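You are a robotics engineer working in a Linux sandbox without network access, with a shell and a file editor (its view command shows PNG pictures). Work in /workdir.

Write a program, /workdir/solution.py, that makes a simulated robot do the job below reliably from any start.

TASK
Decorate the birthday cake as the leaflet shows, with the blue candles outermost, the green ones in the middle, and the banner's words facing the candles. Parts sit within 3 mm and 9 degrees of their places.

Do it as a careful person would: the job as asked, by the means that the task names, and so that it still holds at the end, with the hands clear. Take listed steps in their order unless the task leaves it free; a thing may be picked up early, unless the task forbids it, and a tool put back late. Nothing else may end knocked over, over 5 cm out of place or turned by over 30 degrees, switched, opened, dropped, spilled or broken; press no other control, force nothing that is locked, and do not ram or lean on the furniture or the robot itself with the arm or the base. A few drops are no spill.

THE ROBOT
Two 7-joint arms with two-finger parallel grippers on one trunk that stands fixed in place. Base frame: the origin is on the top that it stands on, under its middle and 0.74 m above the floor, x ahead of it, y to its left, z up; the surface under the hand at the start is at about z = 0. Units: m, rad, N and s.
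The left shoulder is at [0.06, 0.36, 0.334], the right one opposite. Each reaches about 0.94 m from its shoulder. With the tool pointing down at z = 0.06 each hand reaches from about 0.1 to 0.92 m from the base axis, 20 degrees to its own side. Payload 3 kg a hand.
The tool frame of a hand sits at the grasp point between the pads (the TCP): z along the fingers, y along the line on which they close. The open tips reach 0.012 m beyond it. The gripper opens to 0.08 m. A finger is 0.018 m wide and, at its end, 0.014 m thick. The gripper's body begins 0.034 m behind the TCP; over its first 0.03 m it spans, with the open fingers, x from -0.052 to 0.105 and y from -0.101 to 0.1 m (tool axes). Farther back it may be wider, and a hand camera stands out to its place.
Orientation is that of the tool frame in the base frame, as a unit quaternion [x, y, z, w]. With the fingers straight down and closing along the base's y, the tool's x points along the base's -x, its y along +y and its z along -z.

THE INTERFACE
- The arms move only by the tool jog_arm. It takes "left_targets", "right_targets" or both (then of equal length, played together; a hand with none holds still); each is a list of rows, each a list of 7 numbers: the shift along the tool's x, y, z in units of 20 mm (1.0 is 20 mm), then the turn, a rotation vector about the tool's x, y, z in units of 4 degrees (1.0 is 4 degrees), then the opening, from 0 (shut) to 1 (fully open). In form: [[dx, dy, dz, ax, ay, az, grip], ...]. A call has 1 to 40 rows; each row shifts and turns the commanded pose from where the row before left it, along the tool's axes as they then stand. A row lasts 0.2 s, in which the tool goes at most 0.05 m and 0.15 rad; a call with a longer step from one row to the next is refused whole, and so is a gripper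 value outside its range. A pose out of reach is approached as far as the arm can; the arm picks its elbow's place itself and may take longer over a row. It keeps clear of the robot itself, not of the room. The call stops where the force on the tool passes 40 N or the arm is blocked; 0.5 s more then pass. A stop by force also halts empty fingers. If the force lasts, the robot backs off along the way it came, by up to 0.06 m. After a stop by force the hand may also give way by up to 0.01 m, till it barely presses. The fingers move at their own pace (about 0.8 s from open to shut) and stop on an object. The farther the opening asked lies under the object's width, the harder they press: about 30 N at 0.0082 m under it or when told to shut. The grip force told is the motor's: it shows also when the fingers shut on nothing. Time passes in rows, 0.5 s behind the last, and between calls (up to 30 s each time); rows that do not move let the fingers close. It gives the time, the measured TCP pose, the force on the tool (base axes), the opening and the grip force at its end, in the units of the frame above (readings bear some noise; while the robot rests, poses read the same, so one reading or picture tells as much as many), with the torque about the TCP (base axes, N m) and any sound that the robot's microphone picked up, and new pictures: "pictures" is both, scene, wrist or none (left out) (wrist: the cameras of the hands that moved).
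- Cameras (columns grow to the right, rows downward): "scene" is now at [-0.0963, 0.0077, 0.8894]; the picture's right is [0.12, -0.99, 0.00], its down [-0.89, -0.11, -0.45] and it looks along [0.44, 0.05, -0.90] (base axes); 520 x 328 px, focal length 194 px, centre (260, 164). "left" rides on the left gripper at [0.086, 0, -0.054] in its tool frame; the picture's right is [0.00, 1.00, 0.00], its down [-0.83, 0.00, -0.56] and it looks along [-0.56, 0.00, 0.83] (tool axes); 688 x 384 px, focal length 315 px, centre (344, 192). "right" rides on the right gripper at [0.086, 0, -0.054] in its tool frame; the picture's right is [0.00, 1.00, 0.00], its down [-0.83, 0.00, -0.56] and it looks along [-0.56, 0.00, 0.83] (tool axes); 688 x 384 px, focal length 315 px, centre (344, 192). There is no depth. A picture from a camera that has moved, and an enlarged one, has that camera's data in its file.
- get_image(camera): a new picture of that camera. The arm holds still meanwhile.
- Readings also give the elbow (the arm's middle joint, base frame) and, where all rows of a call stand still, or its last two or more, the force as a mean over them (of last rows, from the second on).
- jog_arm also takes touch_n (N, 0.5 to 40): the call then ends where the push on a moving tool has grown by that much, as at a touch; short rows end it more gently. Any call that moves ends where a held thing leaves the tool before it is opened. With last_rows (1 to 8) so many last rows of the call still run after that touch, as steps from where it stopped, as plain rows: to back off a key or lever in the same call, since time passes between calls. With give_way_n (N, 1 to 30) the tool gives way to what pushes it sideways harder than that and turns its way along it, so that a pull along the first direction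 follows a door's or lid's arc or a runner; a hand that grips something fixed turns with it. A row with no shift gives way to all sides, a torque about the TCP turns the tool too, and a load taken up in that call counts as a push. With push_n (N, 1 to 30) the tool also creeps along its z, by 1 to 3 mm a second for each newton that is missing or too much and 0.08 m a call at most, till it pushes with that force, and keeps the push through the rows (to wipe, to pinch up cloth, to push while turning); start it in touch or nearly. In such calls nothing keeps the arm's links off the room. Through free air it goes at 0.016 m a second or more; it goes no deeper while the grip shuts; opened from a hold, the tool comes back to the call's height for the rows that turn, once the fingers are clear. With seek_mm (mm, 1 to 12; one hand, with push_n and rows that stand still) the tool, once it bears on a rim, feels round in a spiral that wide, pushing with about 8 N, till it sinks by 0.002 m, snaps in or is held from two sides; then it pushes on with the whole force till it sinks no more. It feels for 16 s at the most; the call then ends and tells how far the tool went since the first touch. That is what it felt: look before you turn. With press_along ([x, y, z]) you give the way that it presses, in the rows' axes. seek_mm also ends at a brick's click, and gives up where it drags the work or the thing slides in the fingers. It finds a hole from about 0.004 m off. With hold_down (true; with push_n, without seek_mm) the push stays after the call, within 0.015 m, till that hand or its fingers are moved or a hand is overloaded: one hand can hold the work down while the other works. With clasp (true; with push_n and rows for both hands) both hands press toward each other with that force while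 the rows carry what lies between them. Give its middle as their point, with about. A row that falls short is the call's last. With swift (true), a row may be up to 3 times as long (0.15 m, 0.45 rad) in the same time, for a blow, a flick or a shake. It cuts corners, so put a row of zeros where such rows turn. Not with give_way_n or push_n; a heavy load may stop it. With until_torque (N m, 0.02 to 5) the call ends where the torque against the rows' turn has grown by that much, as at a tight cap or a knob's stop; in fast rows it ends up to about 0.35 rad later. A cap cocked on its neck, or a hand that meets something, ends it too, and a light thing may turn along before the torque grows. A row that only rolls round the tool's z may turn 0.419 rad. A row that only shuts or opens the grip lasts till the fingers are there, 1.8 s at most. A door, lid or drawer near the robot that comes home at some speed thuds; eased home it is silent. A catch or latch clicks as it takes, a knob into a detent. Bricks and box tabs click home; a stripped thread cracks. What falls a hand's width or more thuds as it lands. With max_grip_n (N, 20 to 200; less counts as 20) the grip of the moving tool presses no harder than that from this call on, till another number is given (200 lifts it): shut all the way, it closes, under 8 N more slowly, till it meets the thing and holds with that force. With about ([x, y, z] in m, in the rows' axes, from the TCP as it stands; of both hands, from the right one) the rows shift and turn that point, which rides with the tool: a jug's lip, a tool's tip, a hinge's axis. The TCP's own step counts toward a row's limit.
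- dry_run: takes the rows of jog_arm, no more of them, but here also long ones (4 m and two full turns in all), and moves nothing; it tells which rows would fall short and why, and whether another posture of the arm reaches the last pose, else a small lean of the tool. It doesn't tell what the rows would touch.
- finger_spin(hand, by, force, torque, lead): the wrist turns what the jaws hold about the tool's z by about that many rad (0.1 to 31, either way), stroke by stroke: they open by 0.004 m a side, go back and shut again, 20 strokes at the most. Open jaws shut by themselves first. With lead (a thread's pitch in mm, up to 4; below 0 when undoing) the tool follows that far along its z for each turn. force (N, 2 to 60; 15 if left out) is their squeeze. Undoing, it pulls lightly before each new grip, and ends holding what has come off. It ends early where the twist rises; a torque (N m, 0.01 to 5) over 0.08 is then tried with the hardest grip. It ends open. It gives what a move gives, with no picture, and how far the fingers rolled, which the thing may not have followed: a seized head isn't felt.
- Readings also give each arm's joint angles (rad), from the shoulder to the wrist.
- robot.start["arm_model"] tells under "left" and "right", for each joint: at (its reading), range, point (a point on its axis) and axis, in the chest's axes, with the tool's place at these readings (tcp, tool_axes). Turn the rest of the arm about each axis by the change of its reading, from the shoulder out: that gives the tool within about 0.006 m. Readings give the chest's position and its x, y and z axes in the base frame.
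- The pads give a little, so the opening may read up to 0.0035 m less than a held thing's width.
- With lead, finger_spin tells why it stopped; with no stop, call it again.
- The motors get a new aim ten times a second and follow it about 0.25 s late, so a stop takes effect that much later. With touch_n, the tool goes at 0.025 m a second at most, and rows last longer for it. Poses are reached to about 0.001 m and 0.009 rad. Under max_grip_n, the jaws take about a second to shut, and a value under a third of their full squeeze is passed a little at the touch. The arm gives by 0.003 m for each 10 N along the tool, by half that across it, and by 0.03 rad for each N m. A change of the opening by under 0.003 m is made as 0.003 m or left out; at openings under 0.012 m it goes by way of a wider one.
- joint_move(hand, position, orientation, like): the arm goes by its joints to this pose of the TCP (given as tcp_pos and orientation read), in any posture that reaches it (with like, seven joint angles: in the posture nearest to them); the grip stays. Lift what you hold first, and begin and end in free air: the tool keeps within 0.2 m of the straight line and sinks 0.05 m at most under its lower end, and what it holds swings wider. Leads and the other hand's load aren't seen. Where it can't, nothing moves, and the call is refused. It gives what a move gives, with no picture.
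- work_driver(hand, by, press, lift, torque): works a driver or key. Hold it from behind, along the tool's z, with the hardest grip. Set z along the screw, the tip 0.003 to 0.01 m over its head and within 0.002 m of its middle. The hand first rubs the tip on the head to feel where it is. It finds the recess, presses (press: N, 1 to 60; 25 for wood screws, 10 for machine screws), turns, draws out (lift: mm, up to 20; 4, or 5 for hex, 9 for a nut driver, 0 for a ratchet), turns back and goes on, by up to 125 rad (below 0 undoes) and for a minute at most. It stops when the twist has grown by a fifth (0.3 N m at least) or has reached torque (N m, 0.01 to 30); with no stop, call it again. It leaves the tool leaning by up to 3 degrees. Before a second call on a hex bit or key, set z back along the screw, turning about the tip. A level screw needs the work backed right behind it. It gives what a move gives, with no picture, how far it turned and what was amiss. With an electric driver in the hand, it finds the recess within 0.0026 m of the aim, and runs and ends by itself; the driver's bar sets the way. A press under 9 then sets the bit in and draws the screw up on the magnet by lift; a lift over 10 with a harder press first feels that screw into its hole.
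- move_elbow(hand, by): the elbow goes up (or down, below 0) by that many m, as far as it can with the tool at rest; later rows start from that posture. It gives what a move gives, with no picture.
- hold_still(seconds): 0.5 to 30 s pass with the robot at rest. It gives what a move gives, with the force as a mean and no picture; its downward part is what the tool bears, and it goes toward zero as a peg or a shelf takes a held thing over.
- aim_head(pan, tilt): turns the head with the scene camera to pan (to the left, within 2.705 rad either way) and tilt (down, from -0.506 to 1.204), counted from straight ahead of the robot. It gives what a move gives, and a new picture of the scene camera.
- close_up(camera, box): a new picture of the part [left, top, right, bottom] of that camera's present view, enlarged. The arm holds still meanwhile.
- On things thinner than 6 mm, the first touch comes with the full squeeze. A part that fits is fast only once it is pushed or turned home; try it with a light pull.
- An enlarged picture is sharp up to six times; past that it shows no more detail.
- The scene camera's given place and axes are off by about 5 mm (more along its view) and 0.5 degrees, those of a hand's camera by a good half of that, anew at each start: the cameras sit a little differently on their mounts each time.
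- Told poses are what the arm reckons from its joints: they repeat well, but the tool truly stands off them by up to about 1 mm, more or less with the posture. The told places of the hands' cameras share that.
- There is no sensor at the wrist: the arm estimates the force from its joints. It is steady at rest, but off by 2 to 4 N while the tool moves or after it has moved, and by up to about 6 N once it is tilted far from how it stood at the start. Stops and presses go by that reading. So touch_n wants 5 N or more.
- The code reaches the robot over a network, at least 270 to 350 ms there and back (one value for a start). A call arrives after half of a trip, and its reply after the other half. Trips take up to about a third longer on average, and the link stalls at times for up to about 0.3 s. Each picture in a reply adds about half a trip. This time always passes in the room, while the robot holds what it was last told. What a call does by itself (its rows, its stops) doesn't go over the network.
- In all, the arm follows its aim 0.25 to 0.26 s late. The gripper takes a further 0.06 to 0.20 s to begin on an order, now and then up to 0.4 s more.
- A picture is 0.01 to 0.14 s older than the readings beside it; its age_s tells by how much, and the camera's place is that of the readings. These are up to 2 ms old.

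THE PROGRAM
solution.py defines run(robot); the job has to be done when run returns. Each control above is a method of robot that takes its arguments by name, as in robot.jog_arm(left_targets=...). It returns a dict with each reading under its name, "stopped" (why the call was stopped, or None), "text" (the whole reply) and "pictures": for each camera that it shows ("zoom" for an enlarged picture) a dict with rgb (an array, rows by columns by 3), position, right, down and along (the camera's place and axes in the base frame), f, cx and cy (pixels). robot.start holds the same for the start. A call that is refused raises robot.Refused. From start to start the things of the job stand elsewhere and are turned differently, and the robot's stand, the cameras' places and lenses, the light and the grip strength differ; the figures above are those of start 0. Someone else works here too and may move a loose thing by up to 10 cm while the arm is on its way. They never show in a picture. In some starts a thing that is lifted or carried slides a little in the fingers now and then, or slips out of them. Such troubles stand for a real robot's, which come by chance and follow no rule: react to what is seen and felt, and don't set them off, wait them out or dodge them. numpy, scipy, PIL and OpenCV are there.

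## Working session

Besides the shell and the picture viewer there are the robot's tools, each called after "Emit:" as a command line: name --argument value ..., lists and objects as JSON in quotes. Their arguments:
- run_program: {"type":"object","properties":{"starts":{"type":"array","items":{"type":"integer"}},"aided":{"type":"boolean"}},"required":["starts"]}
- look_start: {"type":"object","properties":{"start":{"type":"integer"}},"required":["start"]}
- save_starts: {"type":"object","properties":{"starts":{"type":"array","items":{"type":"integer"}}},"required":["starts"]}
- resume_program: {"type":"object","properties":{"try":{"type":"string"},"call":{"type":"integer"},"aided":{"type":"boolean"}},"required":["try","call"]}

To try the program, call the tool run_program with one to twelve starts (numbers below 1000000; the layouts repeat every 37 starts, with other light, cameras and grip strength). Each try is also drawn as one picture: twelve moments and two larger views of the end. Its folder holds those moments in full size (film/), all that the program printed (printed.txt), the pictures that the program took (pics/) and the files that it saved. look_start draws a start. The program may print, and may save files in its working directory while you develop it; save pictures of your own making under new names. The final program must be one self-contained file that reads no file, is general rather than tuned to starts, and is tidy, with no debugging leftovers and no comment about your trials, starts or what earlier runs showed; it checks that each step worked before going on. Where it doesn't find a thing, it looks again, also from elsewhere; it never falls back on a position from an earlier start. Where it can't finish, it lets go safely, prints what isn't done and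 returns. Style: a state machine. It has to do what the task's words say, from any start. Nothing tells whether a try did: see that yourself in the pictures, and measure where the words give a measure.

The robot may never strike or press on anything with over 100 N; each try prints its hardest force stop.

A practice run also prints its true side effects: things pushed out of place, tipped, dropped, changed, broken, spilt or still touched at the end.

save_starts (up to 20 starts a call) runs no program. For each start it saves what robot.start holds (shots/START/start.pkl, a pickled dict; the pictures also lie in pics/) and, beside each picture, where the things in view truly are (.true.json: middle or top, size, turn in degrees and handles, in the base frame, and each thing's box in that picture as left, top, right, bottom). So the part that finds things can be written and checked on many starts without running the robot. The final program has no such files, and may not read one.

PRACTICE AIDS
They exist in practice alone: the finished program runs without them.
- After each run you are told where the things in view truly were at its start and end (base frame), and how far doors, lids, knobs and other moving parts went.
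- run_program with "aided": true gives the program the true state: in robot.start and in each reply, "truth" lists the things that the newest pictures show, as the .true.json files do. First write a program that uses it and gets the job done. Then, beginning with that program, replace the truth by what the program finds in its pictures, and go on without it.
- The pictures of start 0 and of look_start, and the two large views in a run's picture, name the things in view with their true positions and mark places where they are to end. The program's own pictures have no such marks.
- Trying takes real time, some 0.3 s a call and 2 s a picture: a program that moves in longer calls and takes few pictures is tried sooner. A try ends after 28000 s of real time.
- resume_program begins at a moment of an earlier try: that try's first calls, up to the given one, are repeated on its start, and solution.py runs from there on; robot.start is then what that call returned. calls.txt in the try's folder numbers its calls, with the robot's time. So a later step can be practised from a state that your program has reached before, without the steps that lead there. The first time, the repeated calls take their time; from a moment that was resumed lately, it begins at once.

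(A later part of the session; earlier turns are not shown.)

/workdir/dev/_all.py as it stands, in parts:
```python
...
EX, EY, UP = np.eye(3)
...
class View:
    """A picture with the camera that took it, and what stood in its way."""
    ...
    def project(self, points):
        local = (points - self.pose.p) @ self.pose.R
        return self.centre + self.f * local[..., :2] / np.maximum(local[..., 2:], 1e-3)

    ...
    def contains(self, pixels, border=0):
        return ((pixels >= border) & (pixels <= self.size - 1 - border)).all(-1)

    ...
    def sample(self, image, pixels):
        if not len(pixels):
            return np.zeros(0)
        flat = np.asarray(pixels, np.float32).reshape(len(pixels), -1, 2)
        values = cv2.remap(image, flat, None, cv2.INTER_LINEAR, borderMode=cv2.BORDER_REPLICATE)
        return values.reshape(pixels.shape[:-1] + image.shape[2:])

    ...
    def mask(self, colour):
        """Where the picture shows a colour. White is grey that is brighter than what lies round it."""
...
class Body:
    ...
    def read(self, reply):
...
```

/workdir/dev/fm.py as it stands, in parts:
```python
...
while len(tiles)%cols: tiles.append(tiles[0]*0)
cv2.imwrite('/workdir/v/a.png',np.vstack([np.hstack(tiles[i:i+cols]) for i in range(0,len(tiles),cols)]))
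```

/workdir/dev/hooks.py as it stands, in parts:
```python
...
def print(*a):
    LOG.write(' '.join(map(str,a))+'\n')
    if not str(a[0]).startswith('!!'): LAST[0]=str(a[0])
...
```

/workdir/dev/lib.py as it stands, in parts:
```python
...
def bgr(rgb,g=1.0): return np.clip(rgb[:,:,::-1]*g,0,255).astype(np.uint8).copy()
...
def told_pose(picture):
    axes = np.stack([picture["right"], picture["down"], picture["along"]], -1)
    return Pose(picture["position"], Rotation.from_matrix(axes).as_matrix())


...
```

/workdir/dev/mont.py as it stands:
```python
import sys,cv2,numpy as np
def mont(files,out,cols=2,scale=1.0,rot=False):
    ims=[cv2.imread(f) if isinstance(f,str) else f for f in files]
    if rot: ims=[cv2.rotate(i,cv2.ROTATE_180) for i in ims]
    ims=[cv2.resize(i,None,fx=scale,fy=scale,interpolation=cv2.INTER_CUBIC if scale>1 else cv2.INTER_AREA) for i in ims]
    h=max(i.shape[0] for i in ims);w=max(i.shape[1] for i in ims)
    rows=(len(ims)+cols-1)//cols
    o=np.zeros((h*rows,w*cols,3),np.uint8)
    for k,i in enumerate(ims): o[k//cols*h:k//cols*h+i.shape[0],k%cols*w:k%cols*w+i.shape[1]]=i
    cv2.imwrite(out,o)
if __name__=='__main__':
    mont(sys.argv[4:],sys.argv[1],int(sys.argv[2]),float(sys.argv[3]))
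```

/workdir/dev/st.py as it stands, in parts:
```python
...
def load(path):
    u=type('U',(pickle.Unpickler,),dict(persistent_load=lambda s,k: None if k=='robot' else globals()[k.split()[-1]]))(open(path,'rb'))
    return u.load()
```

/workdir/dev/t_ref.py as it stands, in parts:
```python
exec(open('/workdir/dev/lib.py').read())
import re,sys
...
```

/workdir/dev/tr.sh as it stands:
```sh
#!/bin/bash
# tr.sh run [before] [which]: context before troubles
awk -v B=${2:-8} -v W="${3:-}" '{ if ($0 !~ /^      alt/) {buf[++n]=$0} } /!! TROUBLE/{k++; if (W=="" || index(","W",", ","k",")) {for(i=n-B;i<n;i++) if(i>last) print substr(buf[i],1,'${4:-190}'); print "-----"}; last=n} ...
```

```bash
cd /workdir; sed -n '/\[226\]/,/\[236\]/p' runs/013_start1/log.txt | cut -c1-260; sed -n '226,230p' runs/013_start1/calls.txt; ls runs/013_start1/film runs/013_start1/states; ls runs/013_start1/pics | sed -n '190,204p' | tr '\n' ' '
```

```text
  fit#51 measure_held post q=0.82 sup=[0.82] seen=[226] strain=0.9 d=[-0.1 -0.2  0.6] rot=0.2 at=[ 398.5 -229.1  161.4] tilt=2.6
== align call=167 t=330 real=824 cpu=100 pics=73 seat=the yellow post at (-60, 48) mm
  reach left w=6 lean=23 cost=0.1 at=[ 275.9 -115.1  185.1] z=[0.11, -0.37, -0.92]
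    [168] move left [ 276.  -115.1  265.1] dq=0.14 open=5.4 
    [170] move right [ 360.3 -188.   210. ] dq=0.03 open=38.2 
  fit#52 register hole q=0.92 sup=[0.91, 0.94] seen=[21, 17] strain=0.8 d=[-0.   0.1  0.5] rot=0.0 at=[ 276.5 -116.5   86.5] tilt=0.0
  fit#53 measure_held post q=0.97 sup=[0.98, 0.95] seen=[29, 38] strain=0.8 d=[-1.   1.6 -0.7] rot=1.3 at=[ 275.5 -115.2  203.5] tilt=1.7
    [174] jog left n=3 d=[15.1  0.7 33.6] g=0.0 open=5.4 F=[ 0.  -0.7  0.4] 
  fit#54 register hole q=0.92 sup=[0.94, 0.91] seen=[14, 17] strain=1.1 d=[-0.1 -0.1 -0. ] rot=0.0 at=[ 276.4 -116.6   86.5] tilt=0.0
  fit#55 measure_held post q=0.96 sup=[0.93, 0.98] seen=[31, 77] strain=1.4 d=[0.3 0.4 0.2] rot=0.0 at=[ 276.8 -115.7  166.1] tilt=0.2
== insert call=176 t=340 real=858 cpu=102 pics=79 seat=the yellow post at (-60, 48) mm
    [177] jog left n=1 d=[ 0.2 -0.7  2.7] g=0.0 open=5.4 F=[ 0.3 -0.9  1. ] 
    [178] jog left n=1 d=[ 0.3 -0.7  0.7] g=0.0 open=5.4 F=[0.7 0.3 1.4] 
    [179] jog left n=1 d=[ 0.7  0.7 -0.3] g=0.0 open=5.4 F=[ 0.9 -0.3  1.2] 
    [180] jog left n=6 d=[2.1 0.2 5.2] g=0.0 open=5.4 F=[1.1 0.4 0.2] 
    [181] jog left n=14 d=[13.6 -0.2 30.4] g=0.0 open=5.4 F=[ 1.9  0.3 -0.4] 
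    [182] jog left n=1 d=[0. 0. 0.] g=16.0 open=16.3 F=[ 1.6  1.  -0.2] 
    [183] jog left n=4 d=[ -0.1  -0.  -50. ] g=16.0 open=16.3 F=[ 1.8 -0.6  0.8] 
== check call=183 t=354 real=888 cpu=102 pics=79 seat=the yellow post at (-60, 48) mm
  fit#56 check post q=0.81 sup=[0.82, 0.81] seen=[134, 144] strain=1.2 d=[-0.6  0.6  1. ] rot=0.0 at=[ 276.  -115.8  122.6] tilt=0.2
the yellow post at (-60, 48) mm is in place
  truth [] mine [ 276.  -115.8  122.6]
== choose call=185 t=354 real=892 cpu=103 pics=81 seat=the yellow post at (-60, 48) mm
== plan call=185 t=354 real=900 cpu=110 pics=81 seat=the yellow post at (60, 48) mm
== approach call=185 t=354 real=901 cpu=111 pics=81 seat=the yellow post at (60, 48) mm
  reach left w=6 lean=22 cost=0.2 at=[ 406.6 -376.5  143. ] z=[0.12, -0.36, -0.93]
    [186] move right [ 366.3 -397.6  562.5] dq=0.01 open=38.2 
    [187] move left [ 400.7 -358.7  239.4] dq=0.01 open=16.3 
    [188] jog left n=1 d=[0. 0. 0.] g=16.0 open=16.3 F=[ 1.4  0.3 -0.4] 
  fit#57 refit_board board q=0.96 sup=[0.96] seen=[127] strain=0.3 d=[-0.6  0.2 -0. ] rot=0.0 at=[ 334.2 -306.    12. ] tilt=0.0
  fit#58 measure_part post q=0.86 sup=[0.86] seen=[196] strain=2.4 d=[-0.8 -1.2 -0.3] rot=2.3 at=[ 406.3 -378.8   80.7] tilt=2.3
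    [191] jog left n=2 d=[21.9 -3.8 46. ] g=16.0 open=16.3 F=[ 1.  -1.   0.4] 
  fit#59 measure_part post q=0.86 sup=[0.86, 0.86] seen=[197, 234] strain=1.4 d=[ 0.7 -1.5 -0.1] rot=0.1 at=[ 406.9 -380.3   80.6] tilt=2.4
    [193] jog left n=11 d=[-0.8  0.2 51.3] g=16.0 open=16.3 F=[ 0.8 -1.   0.1] 
    [194] jog left n=1 d=[0. 0. 0.] g=0.0 open=5.4 F=[ 0.8 -0.7  0.5] 
    [195] jog left n=8 d=[-32.5   2.  -73.1] g=0.0 open=5.4 F=[ 0.7 -1.9 -0.9] 
== carry call=195 t=382 real=944 cpu=113 pics=84 seat=the yellow post at (60, 48) mm
  fit#60 measure_held post q=0.85 sup=[0.85] seen=[225] strain=0.6 d=[-0.   0.3  0.7] rot=0.2 at=[ 406.3 -379.3  161.5] tilt=1.8
== align call=196 t=382 real=947 cpu=114 pics=85 seat=the yellow post at (60, 48) mm
  reach left w=6 lean=23 cost=0.3 at=[272.6   4.4 184.1] z=[-0.18, -0.34, -0.92]
    [197] move left [272.6   4.4 264.1] dq=0.00 open=5.4 
    [199] move right [ 325.4 -143.   248.5] dq=0.04 open=38.2 
  fit#61 register hole q=0.91 sup=[0.95, 0.88] seen=[21, 17] strain=1.1 d=[-0.1  0.   0.3] rot=0.0 at=[271.9   3.3  86.4] tilt=0.0
  fit#62 measure_held post q=0.94 sup=[0.96, 0.92] seen=[29, 24] strain=0.9 d=[ 0.4  1.8 -0.8] rot=0.8 at=[272.6   4.8 203. ] tilt=1.4
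    [203] jog left n=3 d=[14.5 -0.4 33.6] g=0.0 open=5.4 F=[ 2.1 -2.1  0.6] 
  fit#63 register hole q=0.93 sup=[0.95, 0.91] seen=[14, 17] strain=1.2 d=[ 0.  -0.2  0. ] rot=0.0 at=[271.9   3.   86.4] tilt=0.0
  fit#64 measure_held post q=0.94 sup=[0.94, 0.94] seen=[31, 53] strain=1.0 d=[0.3 0.8 0.1] rot=0.0 at=[272.7   4.2 166.7] tilt=0.4
== insert call=205 t=395 real=984 cpu=116 pics=91 seat=the yellow post at (60, 48) mm
    [206] jog left n=1 d=[-0.2 -0.   3.6] g=0.0 open=5.4 F=[ 1.2 -1.8  0.2] 
    [207] jog left n=1 d=[-0.1  0.9  0.1] g=0.0 open=5.4 F=[ 1.1 -0.9  0.3] 
    [208] jog left n=1 d=[-0.2 -0.3  0.4] g=0.0 open=5.4 F=[ 1.1 -0.9  0.3] 
    [209] jog left n=7 d=[ 2.2 -0.3  6. ] g=0.0 open=5.4 F=[-0.1 -2.   1.6] 
    [210] jog left n=14 d=[13.3 -0.1 29. ] g=0.0 open=5.4 F=[ 1.1 -1.6  0.9] 
    [211] jog left n=1 d=[0. 0. 0.] g=16.0 open=16.3 F=[ 1.  -1.6  0.8] 
    [212] jog left n=4 d=[ -0.1  -0.  -50. ] g=16.0 open=16.3 F=[ 0.8 -0.9  1.2] 
== check call=212 t=408 real=1008 cpu=117 pics=91 seat=the yellow post at (60, 48) mm
  fit#65 check post q=0.75 sup=[0.78, 0.73] seen=[135, 129] strain=2.3 d=[1.2 0.4 1.1] rot=0.0 at=[272.3   2.6 122.6] tilt=0.7
the yellow post at (60, 48) mm is in place
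  truth [] mine [272.3   2.6 122.6]
== choose call=214 t=408 real=1012 cpu=117 pics=93 seat=the yellow post at (60, 48) mm
== plan call=214 t=408 real=1013 cpu=117 pics=93 seat=the teal banner at (0, 48) mm
== approach call=214 t=408 real=1013 cpu=118 pics=93 seat=the teal banner at (0, 48) mm
  reach left w=3 lean=0 cost=2.2 at=[ 360.7 -304.7   46.2] z=[0.0, 0.0, -1.0]
    [215] move right [ 441.4 -430.4  496.8] dq=0.01 open=38.2 
    [216] move left [ 360.7 -304.7  146.2] dq=0.02 open=16.3 
    [217] jog left n=1 d=[0. 0. 0.] g=16.0 open=16.3 F=[ 0.5  1.5 -0.3] 
  fit#66 refit_board board q=0.99 sup=[0.99] seen=[447] strain=0.5 d=[-0.2 -0.  -0.2] rot=0.1 at=[ 334.6 -306.2   11.8] tilt=0.0
  fit#67 measure_part banner q=0.93 sup=[0.93] seen=[310] strain=0.6 d=[-0.1 -0.2 -0.2] rot=0.5 at=[ 360.5 -304.9   37.8] tilt=0.5
    [220] jog left n=2 d=[-0.  -1.  50.3] g=16.0 open=16.3 F=[ 0.  -1.2 -0.1] 
  fit#68 measure_part banner q=0.92 sup=[0.93, 0.92] seen=[310, 299] strain=0.9 d=[-0.2  0.   0.1] rot=0.2 at=[ 360.3 -304.9   38. ] tilt=0.4
    [222] jog left n=11 d=[ 0.8  0.6 50.2] g=16.0 open=16.3 F=[-0.7  0.5  1.8] stopped in row 11 (left hand): the force on the tool changed by as much as was asked; the commanded pose now lies on the row's line, as far along as the tool got
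    [223] jog left n=1 d=[0. 0. 0.] g=0.0 open=2.7 F=[-0.5  0.3  0.9] 
    [224] jog left n=8 d=[ -0.7   0.2 -80. ] g=0.0 open=2.7 F=[ 0.8 -0.2 -0.8] 
== carry call=224 t=429 real=1047 cpu=119 pics=96 seat=the teal banner at (0, 48) mm
  fit#69 measure_held banner q=0.89 sup=[0.89] seen=[179] strain=0.5 d=[ 0.2  0.1 -0.5] rot=0.8 at=[ 360.3 -304.4  117.7] tilt=0.7
== align call=225 t=429 real=1049 cpu=119 pics=97 seat=the teal banner at (0, 48) mm
  reach left w=3 lean=1 cost=1.0 at=[274.3 -57.1 176. ] z=[-0.0, 0.02, -1.0]
    [226] move left [274.3 -57.1 256. ] dq=0.02 open=2.7 
    [228] move right [457.8 -34.6 290.3] dq=0.07 open=38.2 stopped (right hand): the arm was blocked; the commanded pose is now the measured one
the right arm was stopped on its way: stopped (right hand): the arm was blocked; the commanded pose is now the measured one
!! TROUBLE
== recover call=228 t=441 real=1080 cpu=120 pics=98 seat=the teal banner at (0, 48) mm
== carry call=228 t=441 real=1080 cpu=120 pics=98 seat=the teal banner at (0, 48) mm
  fit#70 measure_held banner q=0.87 sup=[0.87] seen=[179] strain=0.2 d=[-0.  -0.  -0.1] rot=0.0 at=[274.6 -56.3 247.6] tilt=0.2
== align call=229 t=441 real=1082 cpu=121 pics=99 seat=the teal banner at (0, 48) mm
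  reach left w=3 lean=1 cost=0.6 at=[274.3 -57.  176.1] z=[-0.0, 0.02, -1.0]
    [230] move left [274.3 -57.1 256.1] dq=0.02 open=2.7 
    [232] move right [472.3  -5.9 313.7] dq=0.03 open=38.2 
  fit#71 register post q=0.82 sup=[0.82, 0.83] seen=[93, 62] strain=1.2 d=[-0.2  0.7 -0.5] rot=0.0 at=[ 275.8 -115.1  122.1] tilt=0.9
  fit#72 register post q=0.78 sup=[0.98, 0.77] seen=[3, 207] strain=0.6 d=[-0.1  0.6  0.4] rot=0.0 at=[272.2   3.2 123. ] tilt=0.4
  fit#73 measure_held banner q=0.82 sup=[0.86, 0.81] seen=[175, 349] strain=0.8 d=[-0.2 -0.   0.2] rot=0.0 at=[274.4 -56.3 247.8] tilt=0.8
    [236] jog left n=3 d=[-0.7  0.8 44.2] g=0.0 open=2.7 F=[ 0.  -1.7  0. ] 
226 435.4 s joint_move
227 435.8 s get_image
228 441.2 s joint_move
229 441.6 s close_up
230 443.0 s joint_move
runs/013_start1/film:
00_0s.png
01_23s.png
02_51s.png
03_91s.png
04_136s.png
05_175s.png
06_218s.png
07_271s.png
08_345s.png
09_453s.png
10_559s.png
11_672s.png

runs/013_start1/states:
0025_choose.pkl
0068_choose.pkl
0112_choose.pkl
0154_choose.pkl
0185_choose.pkl
0214_choose.pkl
0247_choose.pkl
0279_choose.pkl
0310_choose.pkl
250_zoom.png 251_zoom.json 251_zoom.png 255_left.json 255_left.png 256_zoom.json 256_zoom.png 258_zoom.json 258_zoom.png 262_zoom.json 262_zoom.png 265_left.json 265_left.png 267_zoom.json 267_zoom.png 
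```

View /workdir/runs/013_start1/film.png

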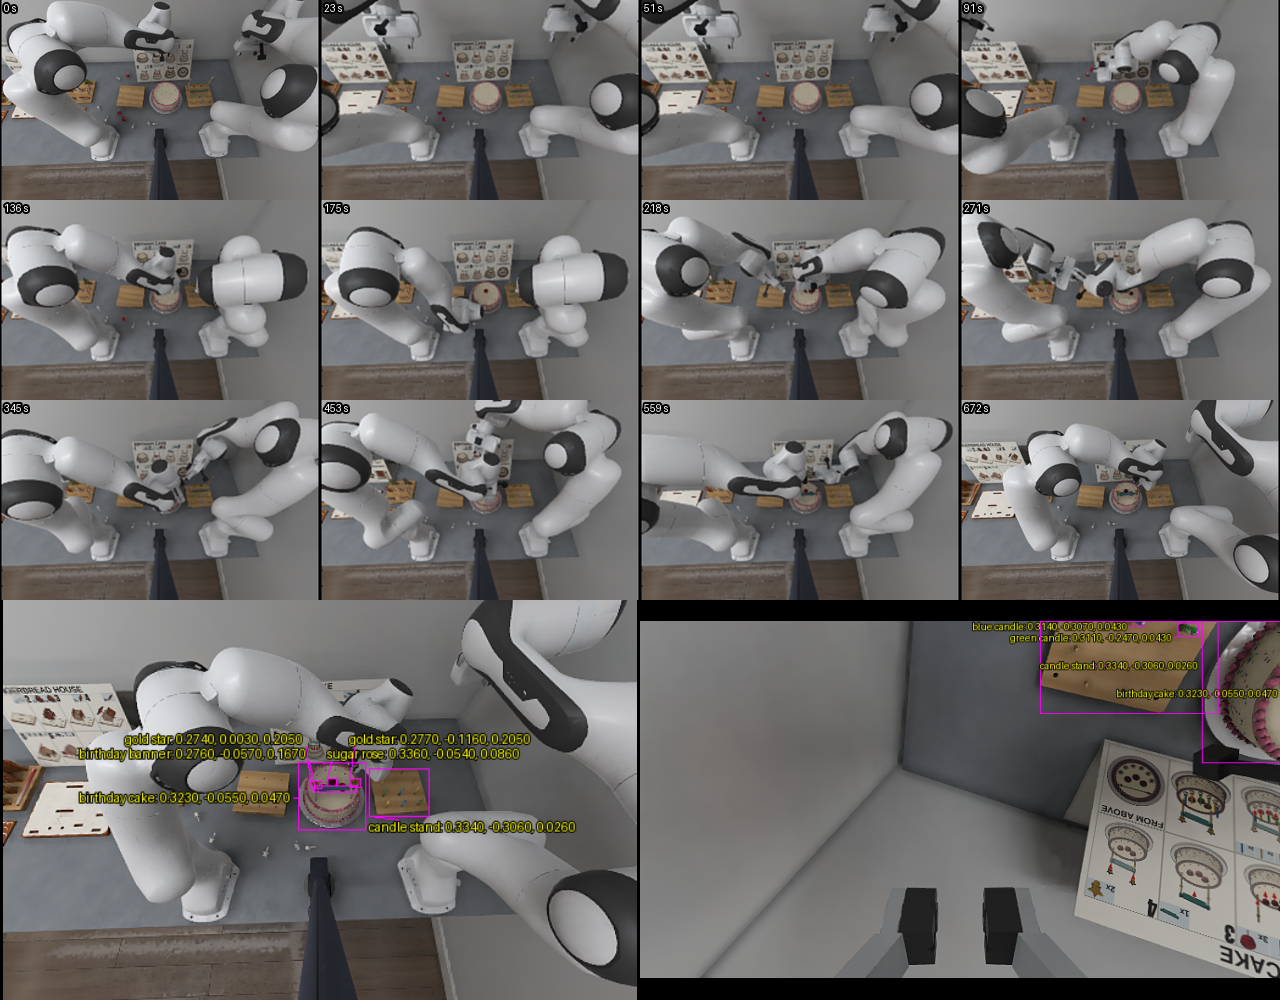

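```bash
cd /workdir; cat runs/013_start1/pics/008_left.json | head -c 600; echo; cat > dev/t_wall.py <<'E'
exec(open('/workdir/dev/lib.py').read())
def jview(f):
    p=json.load(open(f)); im=cv2.imread(f[:-5]+'.png')[:,:,::-1]
    return p,im
ims=[]
for s in (0,1,2,3,4,5,6,8):
    f=sorted(glob.glob(f'/workdir/runs/013_start{s}/pics/*_right.json'))
    f=[x for x in f if 'true' not in x and not x.split('/')[-1].startswith('000')][0]
    p,im=jview(f)
    v=View(told_pose(p),p['f'],np.array([p['cx'],p['cy']])-.5,im)
    # rectify the table plane
    X,Y=np.meshgrid(np.arange(.85,.5,-.002),np.arange(.1,-.95,-.002),indexing='ij')
    px=v.project(np.stack([X,Y,0*X],-1)).astype(np.float32)
    r=cv2.remap(bgr(im,1.3),px,None,cv2.INTER_LINEAR)
    r[int((.85-.735)/.002),::4]=(0,255,0); cv2.putText(r,str(s),(5,20),0,.7,(0,255,255),2); ims.append(r)
cv2.imwrite('/workdir/v/a.png',np.vstack([np.hstack(ims[i:i+2]) for i in range(0,8,2)]))
E
python dev/t_wall.py
```

```text
cat: runs/013_start1/pics/008_left.json: No such file or directory
```

View /workdir/v/a.png

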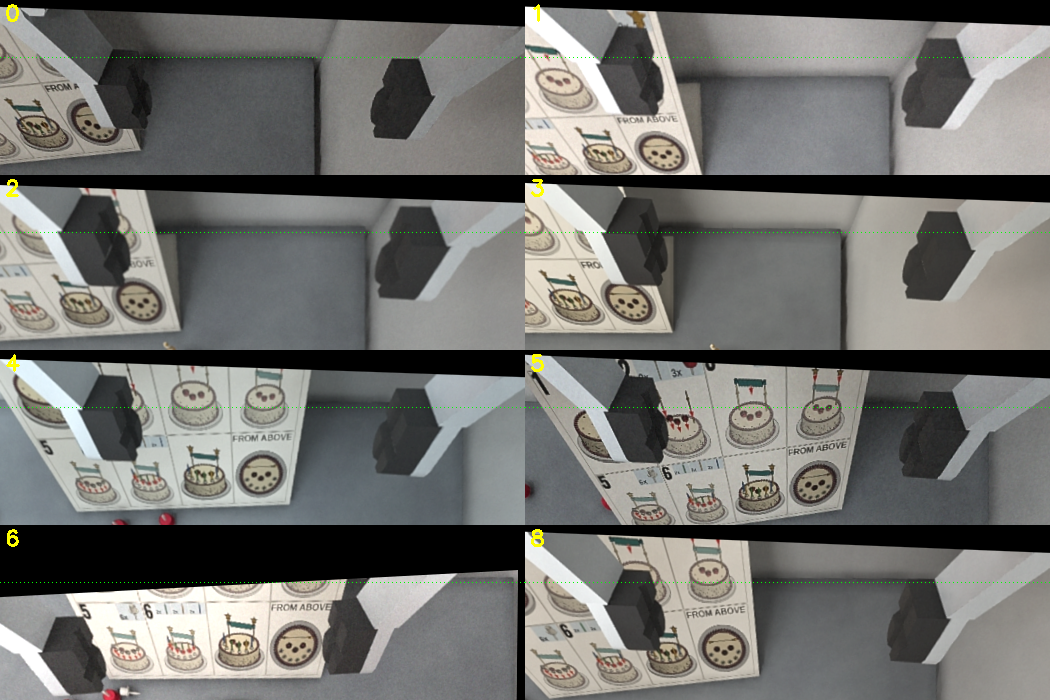

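```bash
cd /workdir; cat > dev/t_wall.py <<'E'
exec(open('/workdir/dev/lib.py').read())
def jview(f):
    p=json.load(open(f)); im=cv2.imread(f[:-5]+'.png')[:,:,::-1].copy()
    return View(told_pose(p),p['f'],np.array([p['cx'],p['cy']])-.5,im)
def scan(views,out,offs,along):
    lines=offs[:,None,None]*out+along
    tot=0;cnt=0
    for v in views:
        seen=v.contains(v.project(lines),4)
        w,t=(v.sample(v.mask('light'),v.project(lines+s*.008*out)) for s in (1,-1))
        tot=tot+(np.clip((w-t)/.25,-1,1)*seen).sum(1); cnt=cnt+seen.sum(1)
    sc=tot/(cnt+10); i=sc.argmax(); far=np.abs(offs-offs[i])>.02
    return round(offs[i],3),round(sc[i],2),round(sc[far].max(),2)
for s in range(20):
    d=pickle.load(open(f'/workdir/shots/{s}/start.pkl','rb')); p=d['pictures']['scene']
    v=View(told_pose(p),p['f'],np.array([p['cx'],p['cy']])-.5,p['rgb'])
    b=scan([v],EX,np.arange(.6,.86,.002),np.arange(-.5,1,.01)[:,None]*EY)
    out=[s,'scene',b,scan([v],-EY,np.arange(.45,1.1,.002),np.arange(.05,.65,.01)[:,None]*EX)]
    g=sorted(x for x in glob.glob(f'/workdir/runs/013_start{s}/pics/*_[lr]*.json') if 'true' not in x and '/000' not in x)[:3]
    if g:
        vs=[jview(f) for f in g]
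        out+=['hand',scan(vs,EX,np.arange(.6,.86,.002),np.arange(-.5,1,.01)[:,None]*EY),scan(vs,-EY,np.arange(.45,1.1,.002),np.arange(.05,.65,.01)[:,None]*EX)]
    print(*[tuple(map(float,o)) if isinstance(o,tuple) else o for o in out])
E
python dev/t_wall.py
```

```text
0 scene (0.74, 0.4, 0.18) (0.534, 0.46, 0.22) hand (0.746, 0.32, 0.15) (0.542, 0.88, 0.28)
1 scene (0.686, 0.35, 0.16) (0.62, 0.42, 0.2) hand (0.702, 0.39, 0.17) (0.642, 0.85, 0.09)
2 scene (0.728, 0.38, 0.13) (0.636, 0.39, 0.24) hand (0.762, 0.35, 0.17) (0.64, 0.85, 0.19)
3 scene (0.77, 0.33, 0.17) (0.536, 0.4, 0.28) hand (0.748, 0.3, 0.2) (0.538, 0.88, 0.41)
4 scene (0.742, 0.21, 0.17) (0.82, 0.48, 0.18) hand (0.748, 0.33, 0.17) (0.832, 0.85, 0.22)
5 scene (0.756, 0.41, 0.17) (0.846, 0.25, 0.22) hand (0.75, 0.42, 0.15) (0.834, 0.84, 0.2)
6 scene (0.752, 0.34, 0.17) (0.738, 0.23, 0.19) hand (0.746, 0.38, 0.18) (0.514, 0.15, 0.14)
7 scene (0.75, 0.34, 0.17) (0.644, 0.41, 0.22)
8 scene (0.756, 0.29, 0.12) (0.738, 0.47, 0.24) hand (0.754, 0.36, 0.25) (0.73, 0.76, 0.17)
9 scene (0.758, 0.31, 0.19) (0.536, 0.53, 0.25)
10 scene (0.722, 0.29, 0.14) (0.814, 0.28, 0.14)
11 scene (0.746, 0.45, 0.1) (0.64, 0.4, 0.28)
12 scene (0.738, 0.27, 0.11) (0.812, 0.4, 0.26)
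13 scene (0.748, 0.41, 0.12) (0.676, 0.45, 0.22)
14 scene (0.744, 0.43, 0.11) (0.668, 0.42, 0.23)
15 scene (0.762, 0.27, 0.1) (0.74, 0.39, 0.16)
16 scene (0.75, 0.31, 0.15) (0.526, 0.49, 0.27)
17 scene (0.728, 0.28, 0.14) (0.616, 0.43, 0.23)
18 scene (0.746, 0.37, 0.15) (0.854, 0.47, 0.22)
19 scene (0.748, 0.34, 0.17) (0.744, 0.46, 0.23)
```

```bash
cd /workdir; for s in 0 5; do grep -E "fit_loose|^== (plan|search)" runs/013_start$s/log.txt | head -14 | cut -c1-150; done; echo; dev/tr.sh 013_start2 12 1,2,3 170; dev/tr.sh 013_start3 10 1,2 170
```

```text
  fit#6 fit_loose rose q=0.71 sup=[0.71] seen=[103] strain=0.7 d=[0. 0. 0.] rot=0.0 at=[378.7 246.2  19.9] tilt=139.2
  fit#7 fit_loose rose q=0.73 sup=[0.73] seen=[107] strain=0.6 d=[0. 0. 0.] rot=0.0 at=[344.3 472.4  20.5] tilt=144.1
  fit#8 fit_loose rose q=0.71 sup=[0.71] seen=[115] strain=0.8 d=[0. 0. 0.] rot=0.0 at=[518.  260.4  19.7] tilt=137.6
  fit#9 fit_loose candle holder q=0.91 sup=[0.91] seen=[127] strain=1.5 d=[0. 0. 0.] rot=0.0 at=[491.3 352.5  13.1] tilt=111.6
  fit#10 fit_loose candle holder q=0.91 sup=[0.91] seen=[124] strain=1.4 d=[0. 0. 0.] rot=0.0 at=[495.1 321.1  13. ] tilt=111.0
  fit#11 fit_loose candle holder q=0.80 sup=[0.8] seen=[125] strain=1.7 d=[0. 0. 0.] rot=0.0 at=[373.2 521.   13. ] tilt=111.6
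  fit#12 fit_loose candle holder q=0.93 sup=[0.93] seen=[128] strain=2.2 d=[0. 0. 0.] rot=0.0 at=[450.  545.7   7.9] tilt=71.6
  fit#13 fit_loose candle holder q=0.87 sup=[0.87] seen=[109] strain=1.1 d=[0. 0. 0.] rot=0.0 at=[150.2 253.2   7.9] tilt=69.0
  fit#14 fit_loose candle holder q=0.91 sup=[0.91] seen=[127] strain=2.5 d=[0. 0. 0.] rot=0.0 at=[153.7 110.8  13.6] tilt=110.4
== plan call=25 t=18 real=172 cpu=40 pics=18 seat=the red rose at (0, -14) mm
== plan call=25 t=18 real=186 cpu=44 pics=18 seat=the red rose at (0, -14) mm
== plan call=67 t=131 real=357 cpu=57 pics=35 seat=the red rose at (-34, 8) mm
== plan call=113 t=219 real=572 cpu=74 pics=52 seat=the red rose at (34, 8) mm
== plan call=113 t=219 real=577 cpu=78 pics=52 seat=the red rose at (34, 8) mm
  fit#6 fit_loose rose q=0.69 sup=[0.69] seen=[148] strain=0.2 d=[0. 0. 0.] rot=0.0 at=[540.3 -86.3  20.4] tilt=143.9
  fit#7 fit_loose rose q=0.76 sup=[0.76] seen=[132] strain=0.6 d=[0. 0. 0.] rot=0.0 at=[143.  -37.2  21.1] tilt=171.3
  fit#8 fit_loose rose q=0.36 sup=[0.36] seen=[152] strain=2.4 d=[0. 0. 0.] rot=0.0 at=[513.5 914.5  18.1] tilt=112.3
  fit#9 fit_loose candle holder q=0.90 sup=[0.9] seen=[124] strain=0.6 d=[0. 0. 0.] rot=0.0 at=[349.3 174.8  12.9] tilt=110.2
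  fit#10 fit_loose candle holder q=0.71 sup=[0.71] seen=[109] strain=3.2 d=[0. 0. 0.] rot=0.0 at=[370.2 -71.3  12.3] tilt=110.0
  fit#11 fit_loose candle holder q=0.86 sup=[0.86] seen=[123] strain=0.7 d=[0. 0. 0.] rot=0.0 at=[315.7 -77.6   7.9] tilt=68.0
  fit#12 fit_loose candle holder q=0.91 sup=[0.91] seen=[129] strain=3.0 d=[0. 0. 0.] rot=0.0 at=[465.4 167.3   8.2] tilt=73.3
  fit#13 fit_loose candle holder q=0.82 sup=[0.82] seen=[128] strain=0.7 d=[0. 0. 0.] rot=0.0 at=[198.4 -54.2  12.8] tilt=109.8
  fit#14 fit_loose candle holder q=0.98 sup=[0.98] seen=[120] strain=0.9 d=[0. 0. 0.] rot=0.0 at=[519.8 187.5  12.9] tilt=110.4
== search call=25 t=18 real=164 cpu=36 pics=18 seat=the red rose at (0, -14) mm
  fit#15 fit_loose rose q=0.83 sup=[0.83] seen=[109] strain=0.2 d=[0. 0. 0.] rot=0.0 at=[561.3  97.8  21.2] tilt=173.9
== plan call=28 t=58 real=192 cpu=43 pics=20 seat=the red rose at (0, -14) mm
== plan call=28 t=58 real=199 cpu=47 pics=20 seat=the red rose at (0, -14) mm
== plan call=72 t=136 real=363 cpu=58 pics=37 seat=the red rose at (-34, 8) mm

    [79] move left [588.8 368.7 132.8] dq=0.01 open=15.6 
    [80] jog left n=1 d=[0. 0. 0.] g=16.0 open=15.6 F=[-1.4  0.4 -0.2] 
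  fit#33 measure_part rose q=0.77 sup=[0.81, 0.73] seen=[105, 112] strain=1.1 d=[-0.6  0.1  0.3] rot=4.6 at=[579.9 367.7  21.5] tilt=175.8
    [83] jog left n=2 d=[-2.8 -1.7 49. ] g=16.0 open=15.6 F=[-0.6  1.7 -0.3] 
  fit#34 measure_part rose q=0.78 sup=[0.83, 0.8, 0.72] seen=[105, 110, 112] strain=1.3 d=[0.1 0.3 0.5] rot=0.6 at=[580.2 367.9  21.6] tilt=175.5
    [85] jog left n=11 d=[ 0.7 -0.1 50.5] g=16.0 open=15.6 F=[-0.2  0.1  2.1] 
    [86] jog left n=1 d=[0. 0. 0.] g=0.0 open=3.3 F=[-0.4 -0.2  1.2] 
    [87] jog left n=8 d=[  6.2  -0.4 -79.8] g=0.0 open=3.3 F=[-1.2  0.4  0. ] 
== carry call=87 t=169 real=426 cpu=71 pics=46 seat=the red rose at (-34, 8) mm
  fit#35 measure_held rose q=0.87 sup=[0.87] seen=[51] strain=1.1 d=[-1.2  0.8  0.3] rot=3.3 at=[578.6 368.4 102. ] tilt=172.1
== hand_over call=88 t=169 real=428 cpu=71 pics=47 seat=the red rose at (-34, 8) mm
the rose cannot be passed on
-----
    [91] move left [453.6 237.2 160.9] dq=0.02 open=3.3 
    REFUSED joint_move it found no way there; nothing moved [-0.005, 0.604, 0.039, 1.988, 1.414, 2.406, -3.032] from {'left': [-0.072, 0.363, 0.07, 2.182, 0.637, 1.529, -
    [92] move left [458.2 161.2 238.4] dq=0.01 open=3.3 
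    [93] move left [496.2 146.2 331.3] dq=0.04 open=3.3 
    [94] move right [447.1  73.5 387.1] dq=0.01 open=38.3 
  fit#37 measure_held rose q=0.89 sup=[0.91, 0.87] seen=[89, 51] strain=1.1 d=[-0.2  0.9  1.2] rot=0.0 at=[490.7 138.3 337.6] tilt=56.3
    [97] jog right n=3 d=[-0.8  1.8 45. ] g=38.0 open=38.3 F=[ 0.1  0.7 -1.6] 
  fit#38 measure_held rose q=0.86 sup=[0.89, 0.8] seen=[92, 48] strain=1.3 d=[-1.2 -0.1  0.4] rot=1.6 at=[489.5 138.2 338. ] tilt=56.3
    [100] jog right n=6 d=[ 0.9  1.4 28.7] g=38.0 open=38.3 F=[ 1.7  0.7 -1.9] 
    [101] jog right n=1 d=[0. 0. 0.] g=44.3 open=44.2 F=[ 1.9  0.9 -1.8] 
    [102] jog right n=2 d=[ -1.1  -0.8 -22.8] g=44.3 open=44.2 F=[ 1.1  1.2 -3.1] 
the right hand did not get hold of the rose
-----
  fit#84 measure_held banner q=0.88 sup=[0.88] seen=[186] strain=0.5 d=[-0.2  0.2 -0.4] rot=0.4 at=[ 393.7 -330.3  116.8] tilt=0.4
== align call=264 t=477 real=1182 cpu=126 pics=115 seat=the teal banner at (0, 48) mm
  reach left w=3 lean=1 cost=0.7 at=[287.3 -88.2 175.8] z=[-0.02, 0.01, -1.0]
    [265] move left [287.3 -88.2 255.8] dq=0.07 open=2.6 
    [267] move right [ 363.8 -181.   225.7] dq=0.06 open=38.3 
  fit#85 register post q=0.67 sup=[0.76, 0.63] seen=[90, 238] strain=1.4 d=[ 0.3  1.  -0.4] rot=0.0 at=[347.2 -90.8 121.8] tilt=0.2
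  fit#86 register post q=0.75 sup=[0.75, 0.0] seen=[12, 0] strain=0.5 d=[-0.7  1.2  0.1] rot=0.0 at=[226.9 -82.7 122.1] tilt=0.8
  fit#87 measure_held banner q=0.79 sup=[0.81, 0.77] seen=[183, 154] strain=1.8 d=[-0.2  0.9 -0.2] rot=0.0 at=[287.3 -87.2 246.6] tilt=1.4
    [271] jog left n=3 d=[ 0.4  0.  43.6] g=0.0 open=2.6 F=[-0.6  1.1  0.2] 
  fit#88 register post q=0.67 sup=[0.74, 0.66] seen=[74, 238] strain=1.4 d=[-0.   0.3 -0. ] rot=0.0 at=[347.2 -90.5 121.8] tilt=0.2
  fit#89 register post q=0.00 sup=[0.0, 0.0] seen=[2, 0] strain=0.0 d=[0. 0. 0.] rot=0.0 at=[226.9 -82.7 122.1] tilt=0.8
the seat of the teal banner at (0, 48) mm is not to be made out
-----
    [216] jog right n=1 d=[0.9 0.3 2.3] g=0.0 open=5.3 F=[ 0.8 -0.4  1.7] 
    [217] jog right n=1 d=[-0.4 -0.1  0.4] g=0.0 open=5.3 F=[1.1 0.3 1.3] 
    [218] jog right n=1 d=[-0.2  0.   0.5] g=0.0 open=5.3 F=[1.4 0.5 1. ] 
    [219] jog right n=6 d=[ 2.7 -0.3  4.6] g=0.0 open=5.3 F=[1.8 0.1 0.3] 
    [220] jog right n=14 d=[12.7 -0.6 30.3] g=0.0 open=5.3 F=[ 0.3 -0.4  1.1] 
    [221] jog right n=1 d=[0. 0. 0.] g=16.0 open=16.2 F=[ 0.2 -0.4  1. ] 
    [222] jog right n=4 d=[  0.1  -0.1 -50. ] g=16.0 open=16.2 F=[ 1.3  0.4 -0.3] 
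== check call=222 t=429 real=1027 cpu=114 pics=97 seat=the yellow post at (60, 48) mm
  fit#72 check post q=0.81 sup=[0.82, 0.81] seen=[183, 136] strain=2.5 d=[0.2 0.6 2.6] rot=0.0 at=[249.2 163.2 123.7] tilt=0.0
the yellow post at (60, 48) mm has not gone home
-----
    [258] jog right n=8 d=[ -0.5  -0.2 -80. ] g=0.0 open=2.7 F=[ 0.9 -0.2 -1. ] 
== carry call=258 t=489 real=1163 cpu=126 pics=114 seat=the teal banner at (0, 48) mm
  fit#84 measure_held banner q=0.92 sup=[0.92] seen=[169] strain=2.5 d=[ 0.8 -0.3 -2.9] rot=3.8 at=[ 402.1 -239.6  114.3] tilt=3.5
== align call=259 t=489 real=1164 cpu=126 pics=115 seat=the teal banner at (0, 48) mm
  reach right w=3 lean=4 cost=0.8 at=[254.8 103.3 179. ] z=[-0.01, 0.07, -1.0]
    [260] move right [254.9 103.3 259. ] dq=0.05 open=2.7 
    [262] move left [442.5  83.  263.9] dq=0.01 open=16.6 
  fit#85 register post q=0.72 sup=[0.71, 0.73] seen=[233, 94] strain=1.2 d=[-0.3 -0.4 -0.2] rot=0.0 at=[259.4  44.2 122.3] tilt=0.1
  fit#86 register post q=0.00 sup=[0.0, 0.0] seen=[0, 0] strain=0.0 d=[ 0.  0. -0.] rot=0.0 at=[249.7 163.1 123.6] tilt=0.3
the seat of the teal banner at (0, 48) mm is not to be made out
-----
```

```bash
cd /workdir; dev/tr.sh 013_start8 11 1,2,3,4 170; dev/tr.sh 013_start6 7 1 170; dev/tr.sh 013_start4 6 1 170
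```

```text
== plan call=27 t=53 real=160 cpu=39 pics=19 seat=the red rose at (0, -14) mm
== approach call=27 t=53 real=166 cpu=41 pics=19 seat=the red rose at (0, -14) mm
  reach right w=4 lean=180 cost=3.3 at=[515.1 198.4  33.3] z=[-0.1, 0.07, -0.99]
    [28] move left [396.2 522.  508. ] dq=0.03 open=80.0 
    [29] move right [520.1 194.9 132.9] dq=0.02 open=80.0 
    [30] jog right n=1 d=[0. 0. 0.] g=16.0 open=16.3 F=[-0.2 -1.6  1.9] 
  fit#15 refit_board board q=0.93 sup=[0.93] seen=[181] strain=0.7 d=[ 0.9 -1.2 -0.1] rot=0.5 at=[359.3 155.   15.2] tilt=0.0
  fit#16 measure_part rose q=0.77 sup=[0.81, 0.73] seen=[104, 111] strain=2.5 d=[ 0.7 -3.4  0.2] rot=3.0 at=[514.5 196.   21.4] tilt=174.8
    [33] jog right n=2 d=[-4.9 -3.  49.4] g=16.0 open=16.3 F=[-0.5 -1.   1.4] 
  fit#17 measure_part rose q=0.51 sup=[0.81, 0.02, 0.72] seen=[104, 110, 112] strain=1.6 d=[ 0.2 -0.6  0.2] rot=0.5 at=[514.8 195.4  21.3] tilt=175.2
the rose is no longer there
-----
  fit#27 register hole q=0.80 sup=[0.71, 0.89] seen=[15, 15] strain=0.6 d=[0.  0.1 0. ] rot=0.0 at=[ 322.9 -158.4   86.2] tilt=0.0
  fit#28 measure_held rose q=0.83 sup=[0.83, 0.83] seen=[87, 74] strain=0.5 d=[-0.  -0.1  0. ] rot=0.0 at=[ 322.9 -158.2  112.4] tilt=0.6
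== insert call=72 t=145 real=366 cpu=60 pics=39 seat=the red rose at (0, -14) mm
    [73] jog left n=1 d=[-0.5  0.3  3.4] g=0.0 open=27.4 F=[-0.7  0.4  1.3] 
    [74] jog left n=6 d=[-0.4  0.5  6. ] g=0.0 open=27.4 F=[-0.2  0.3  1. ] 
    [75] jog left n=7 d=[-0.3  0.7 14.5] g=0.0 open=27.4 F=[-1.2  0.1  1.3] 
    [76] jog left n=1 d=[0. 0. 0.] g=38.0 open=38.4 F=[-1.1  0.2  2.7] 
    [77] jog left n=4 d=[ -0.  -0. -50.] g=38.0 open=38.4 F=[-0.7  0.2 -0.6] 
== check call=77 t=155 real=382 cpu=60 pics=39 seat=the red rose at (0, -14) mm
  fit#29 check rose q=0.91 sup=[0.94, 0.89] seen=[91, 96] strain=1.4 d=[ 0.3 -0.6  2.5] rot=0.0 at=[ 323.4 -158.8   87.5] tilt=1.1
the red rose at (0, -14) mm has not gone home
-----
  reach left w=28 lean=0 cost=0.2 at=[483.4 116.9  37.8] z=[-0.19, -0.01, -0.98]
    [108] move left [493.  117.6 136.9] dq=0.01 open=38.2 
    [109] jog left n=1 d=[0. 0. 0.] g=38.0 open=38.2 F=[-1.3 -2.   0.2] 
  fit#38 refit_board board q=0.94 sup=[0.94] seen=[259] strain=1.0 d=[-1.   0.1 -0.3] rot=0.6 at=[358.3 155.1  14.7] tilt=0.0
  fit#39 measure_part rose q=0.85 sup=[0.88, 0.82] seen=[94, 88] strain=2.2 d=[-3.2 -1.4  0.1] rot=3.4 at=[476.9 115.2  20.5] tilt=13.5
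    [112] jog left n=2 d=[-10.1  -1.2  50. ] g=38.0 open=38.2 F=[-1.5 -0.5  0.4] 
  fit#40 measure_part rose q=0.83 sup=[0.89, 0.82, 0.79] seen=[93, 96, 88] strain=2.3 d=[-1.2 -0.2 -0.1] rot=3.6 at=[475.8 115.   20.1] tilt=12.9
    [114] jog left n=11 d=[ 0.7 -2.9 50. ] g=38.0 open=38.2 F=[ 0.1 -1.8  1.4] stopped in row 10 (left hand): the force on the tool changed by as much as was asked; the c
    [115] jog left n=1 d=[0. 0. 0.] g=44.2 open=44.2 F=[ 0.1 -1.5  0.4] 
    [116] jog left n=3 d=[ -1.1   1.7 -37.2] g=44.2 open=44.2 F=[-0.7 -0.2 -0.8] 
the left hand did not get hold of the rose
-----
    [118] jog left n=1 d=[0. 0. 0.] g=16.0 open=16.1 F=[-0.5 -0.5 -1.3] 
  fit#41 measure_part rose q=0.81 sup=[0.81, 0.82] seen=[105, 109] strain=1.9 d=[-1.8  1.7  0.1] rot=0.4 at=[555.6 250.   21.3] tilt=174.2
    [121] jog left n=2 d=[-2.8  1.9 50.2] g=16.0 open=16.1 F=[ 1.2 -1.   1.4] 
  fit#42 measure_part rose q=0.80 sup=[0.82, 0.79, 0.81] seen=[105, 110, 109] strain=1.9 d=[-0.7  0.7  0.3] rot=0.3 at=[554.9 250.6  21.5] tilt=174.2
    [123] jog left n=10 d=[ 0.2  0.8 49.9] g=16.0 open=16.1 F=[-0.2  0.5  1.9] 
    [124] jog left n=1 d=[0. 0. 0.] g=0.0 open=3.2 F=[-0.4  0.3  1.2] 
    [125] jog left n=8 d=[  8.3  -0.5 -79.6] g=0.0 open=3.2 F=[ 0.5 -0.7 -1.2] 
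== carry call=125 t=232 real=546 cpu=78 pics=59 seat=the red rose at (-34, 8) mm
  fit#43 measure_held rose q=0.93 sup=[0.93] seen=[51] strain=0.9 d=[-1.1  0.2 -0.1] rot=1.8 at=[553.9 250.8 101.3] tilt=172.4
== hand_over call=126 t=232 real=548 cpu=78 pics=60 seat=the red rose at (-34, 8) mm
the rose cannot be passed on
-----
    [133] move left [279.6 -70.6 144. ] dq=0.10 open=3.2 
    REFUSED joint_move it found no way there; nothing moved [0.431, 0.089, 0.442, 2.642, -0.227, -0.246, -2.273] from {'left': [0.969, 0.106, 0.117, 2.587, -0.127, 0.25, 
    [134] move left [330.2 -76.6 175.7] dq=0.11 open=3.2 
    [135] move left [376.3 -70.4 216.5] dq=0.16 open=3.2 
    [136] move right [ 424.6 -157.3  206.6] dq=0.01 open=38.5 
  fit#50 measure_held rose q=0.84 sup=[0.82, 0.87] seen=[85, 60] strain=1.9 d=[-0.3 -0.8 -0.7] rot=5.9 at=[385.  -78.7 208.2] tilt=119.7
the rose has slid in the fingers
-----
    [70] jog right n=4 d=[  0.2  -0.1 -50. ] g=16.0 open=16.3 F=[-1.8 -4.4  0.4] 
== carry call=70 t=165 real=422 cpu=98 pics=45 seat=the red rose at (0, -14) mm
  fit#36 measure_held rose q=0.82 sup=[0.82] seen=[102] strain=0.8 d=[ 0.5  0.3 -0.6] rot=2.2 at=[429.5 -81.5 223.4] tilt=14.9
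== align call=71 t=165 real=425 cpu=99 pics=46 seat=the red rose at (0, -14) mm
  reach left w=28 lean=25 cost=0.3 at=[ 262.8 -273.5  106. ] z=[-0.41, -0.11, -0.91]
the left arm finds no way
-----
```

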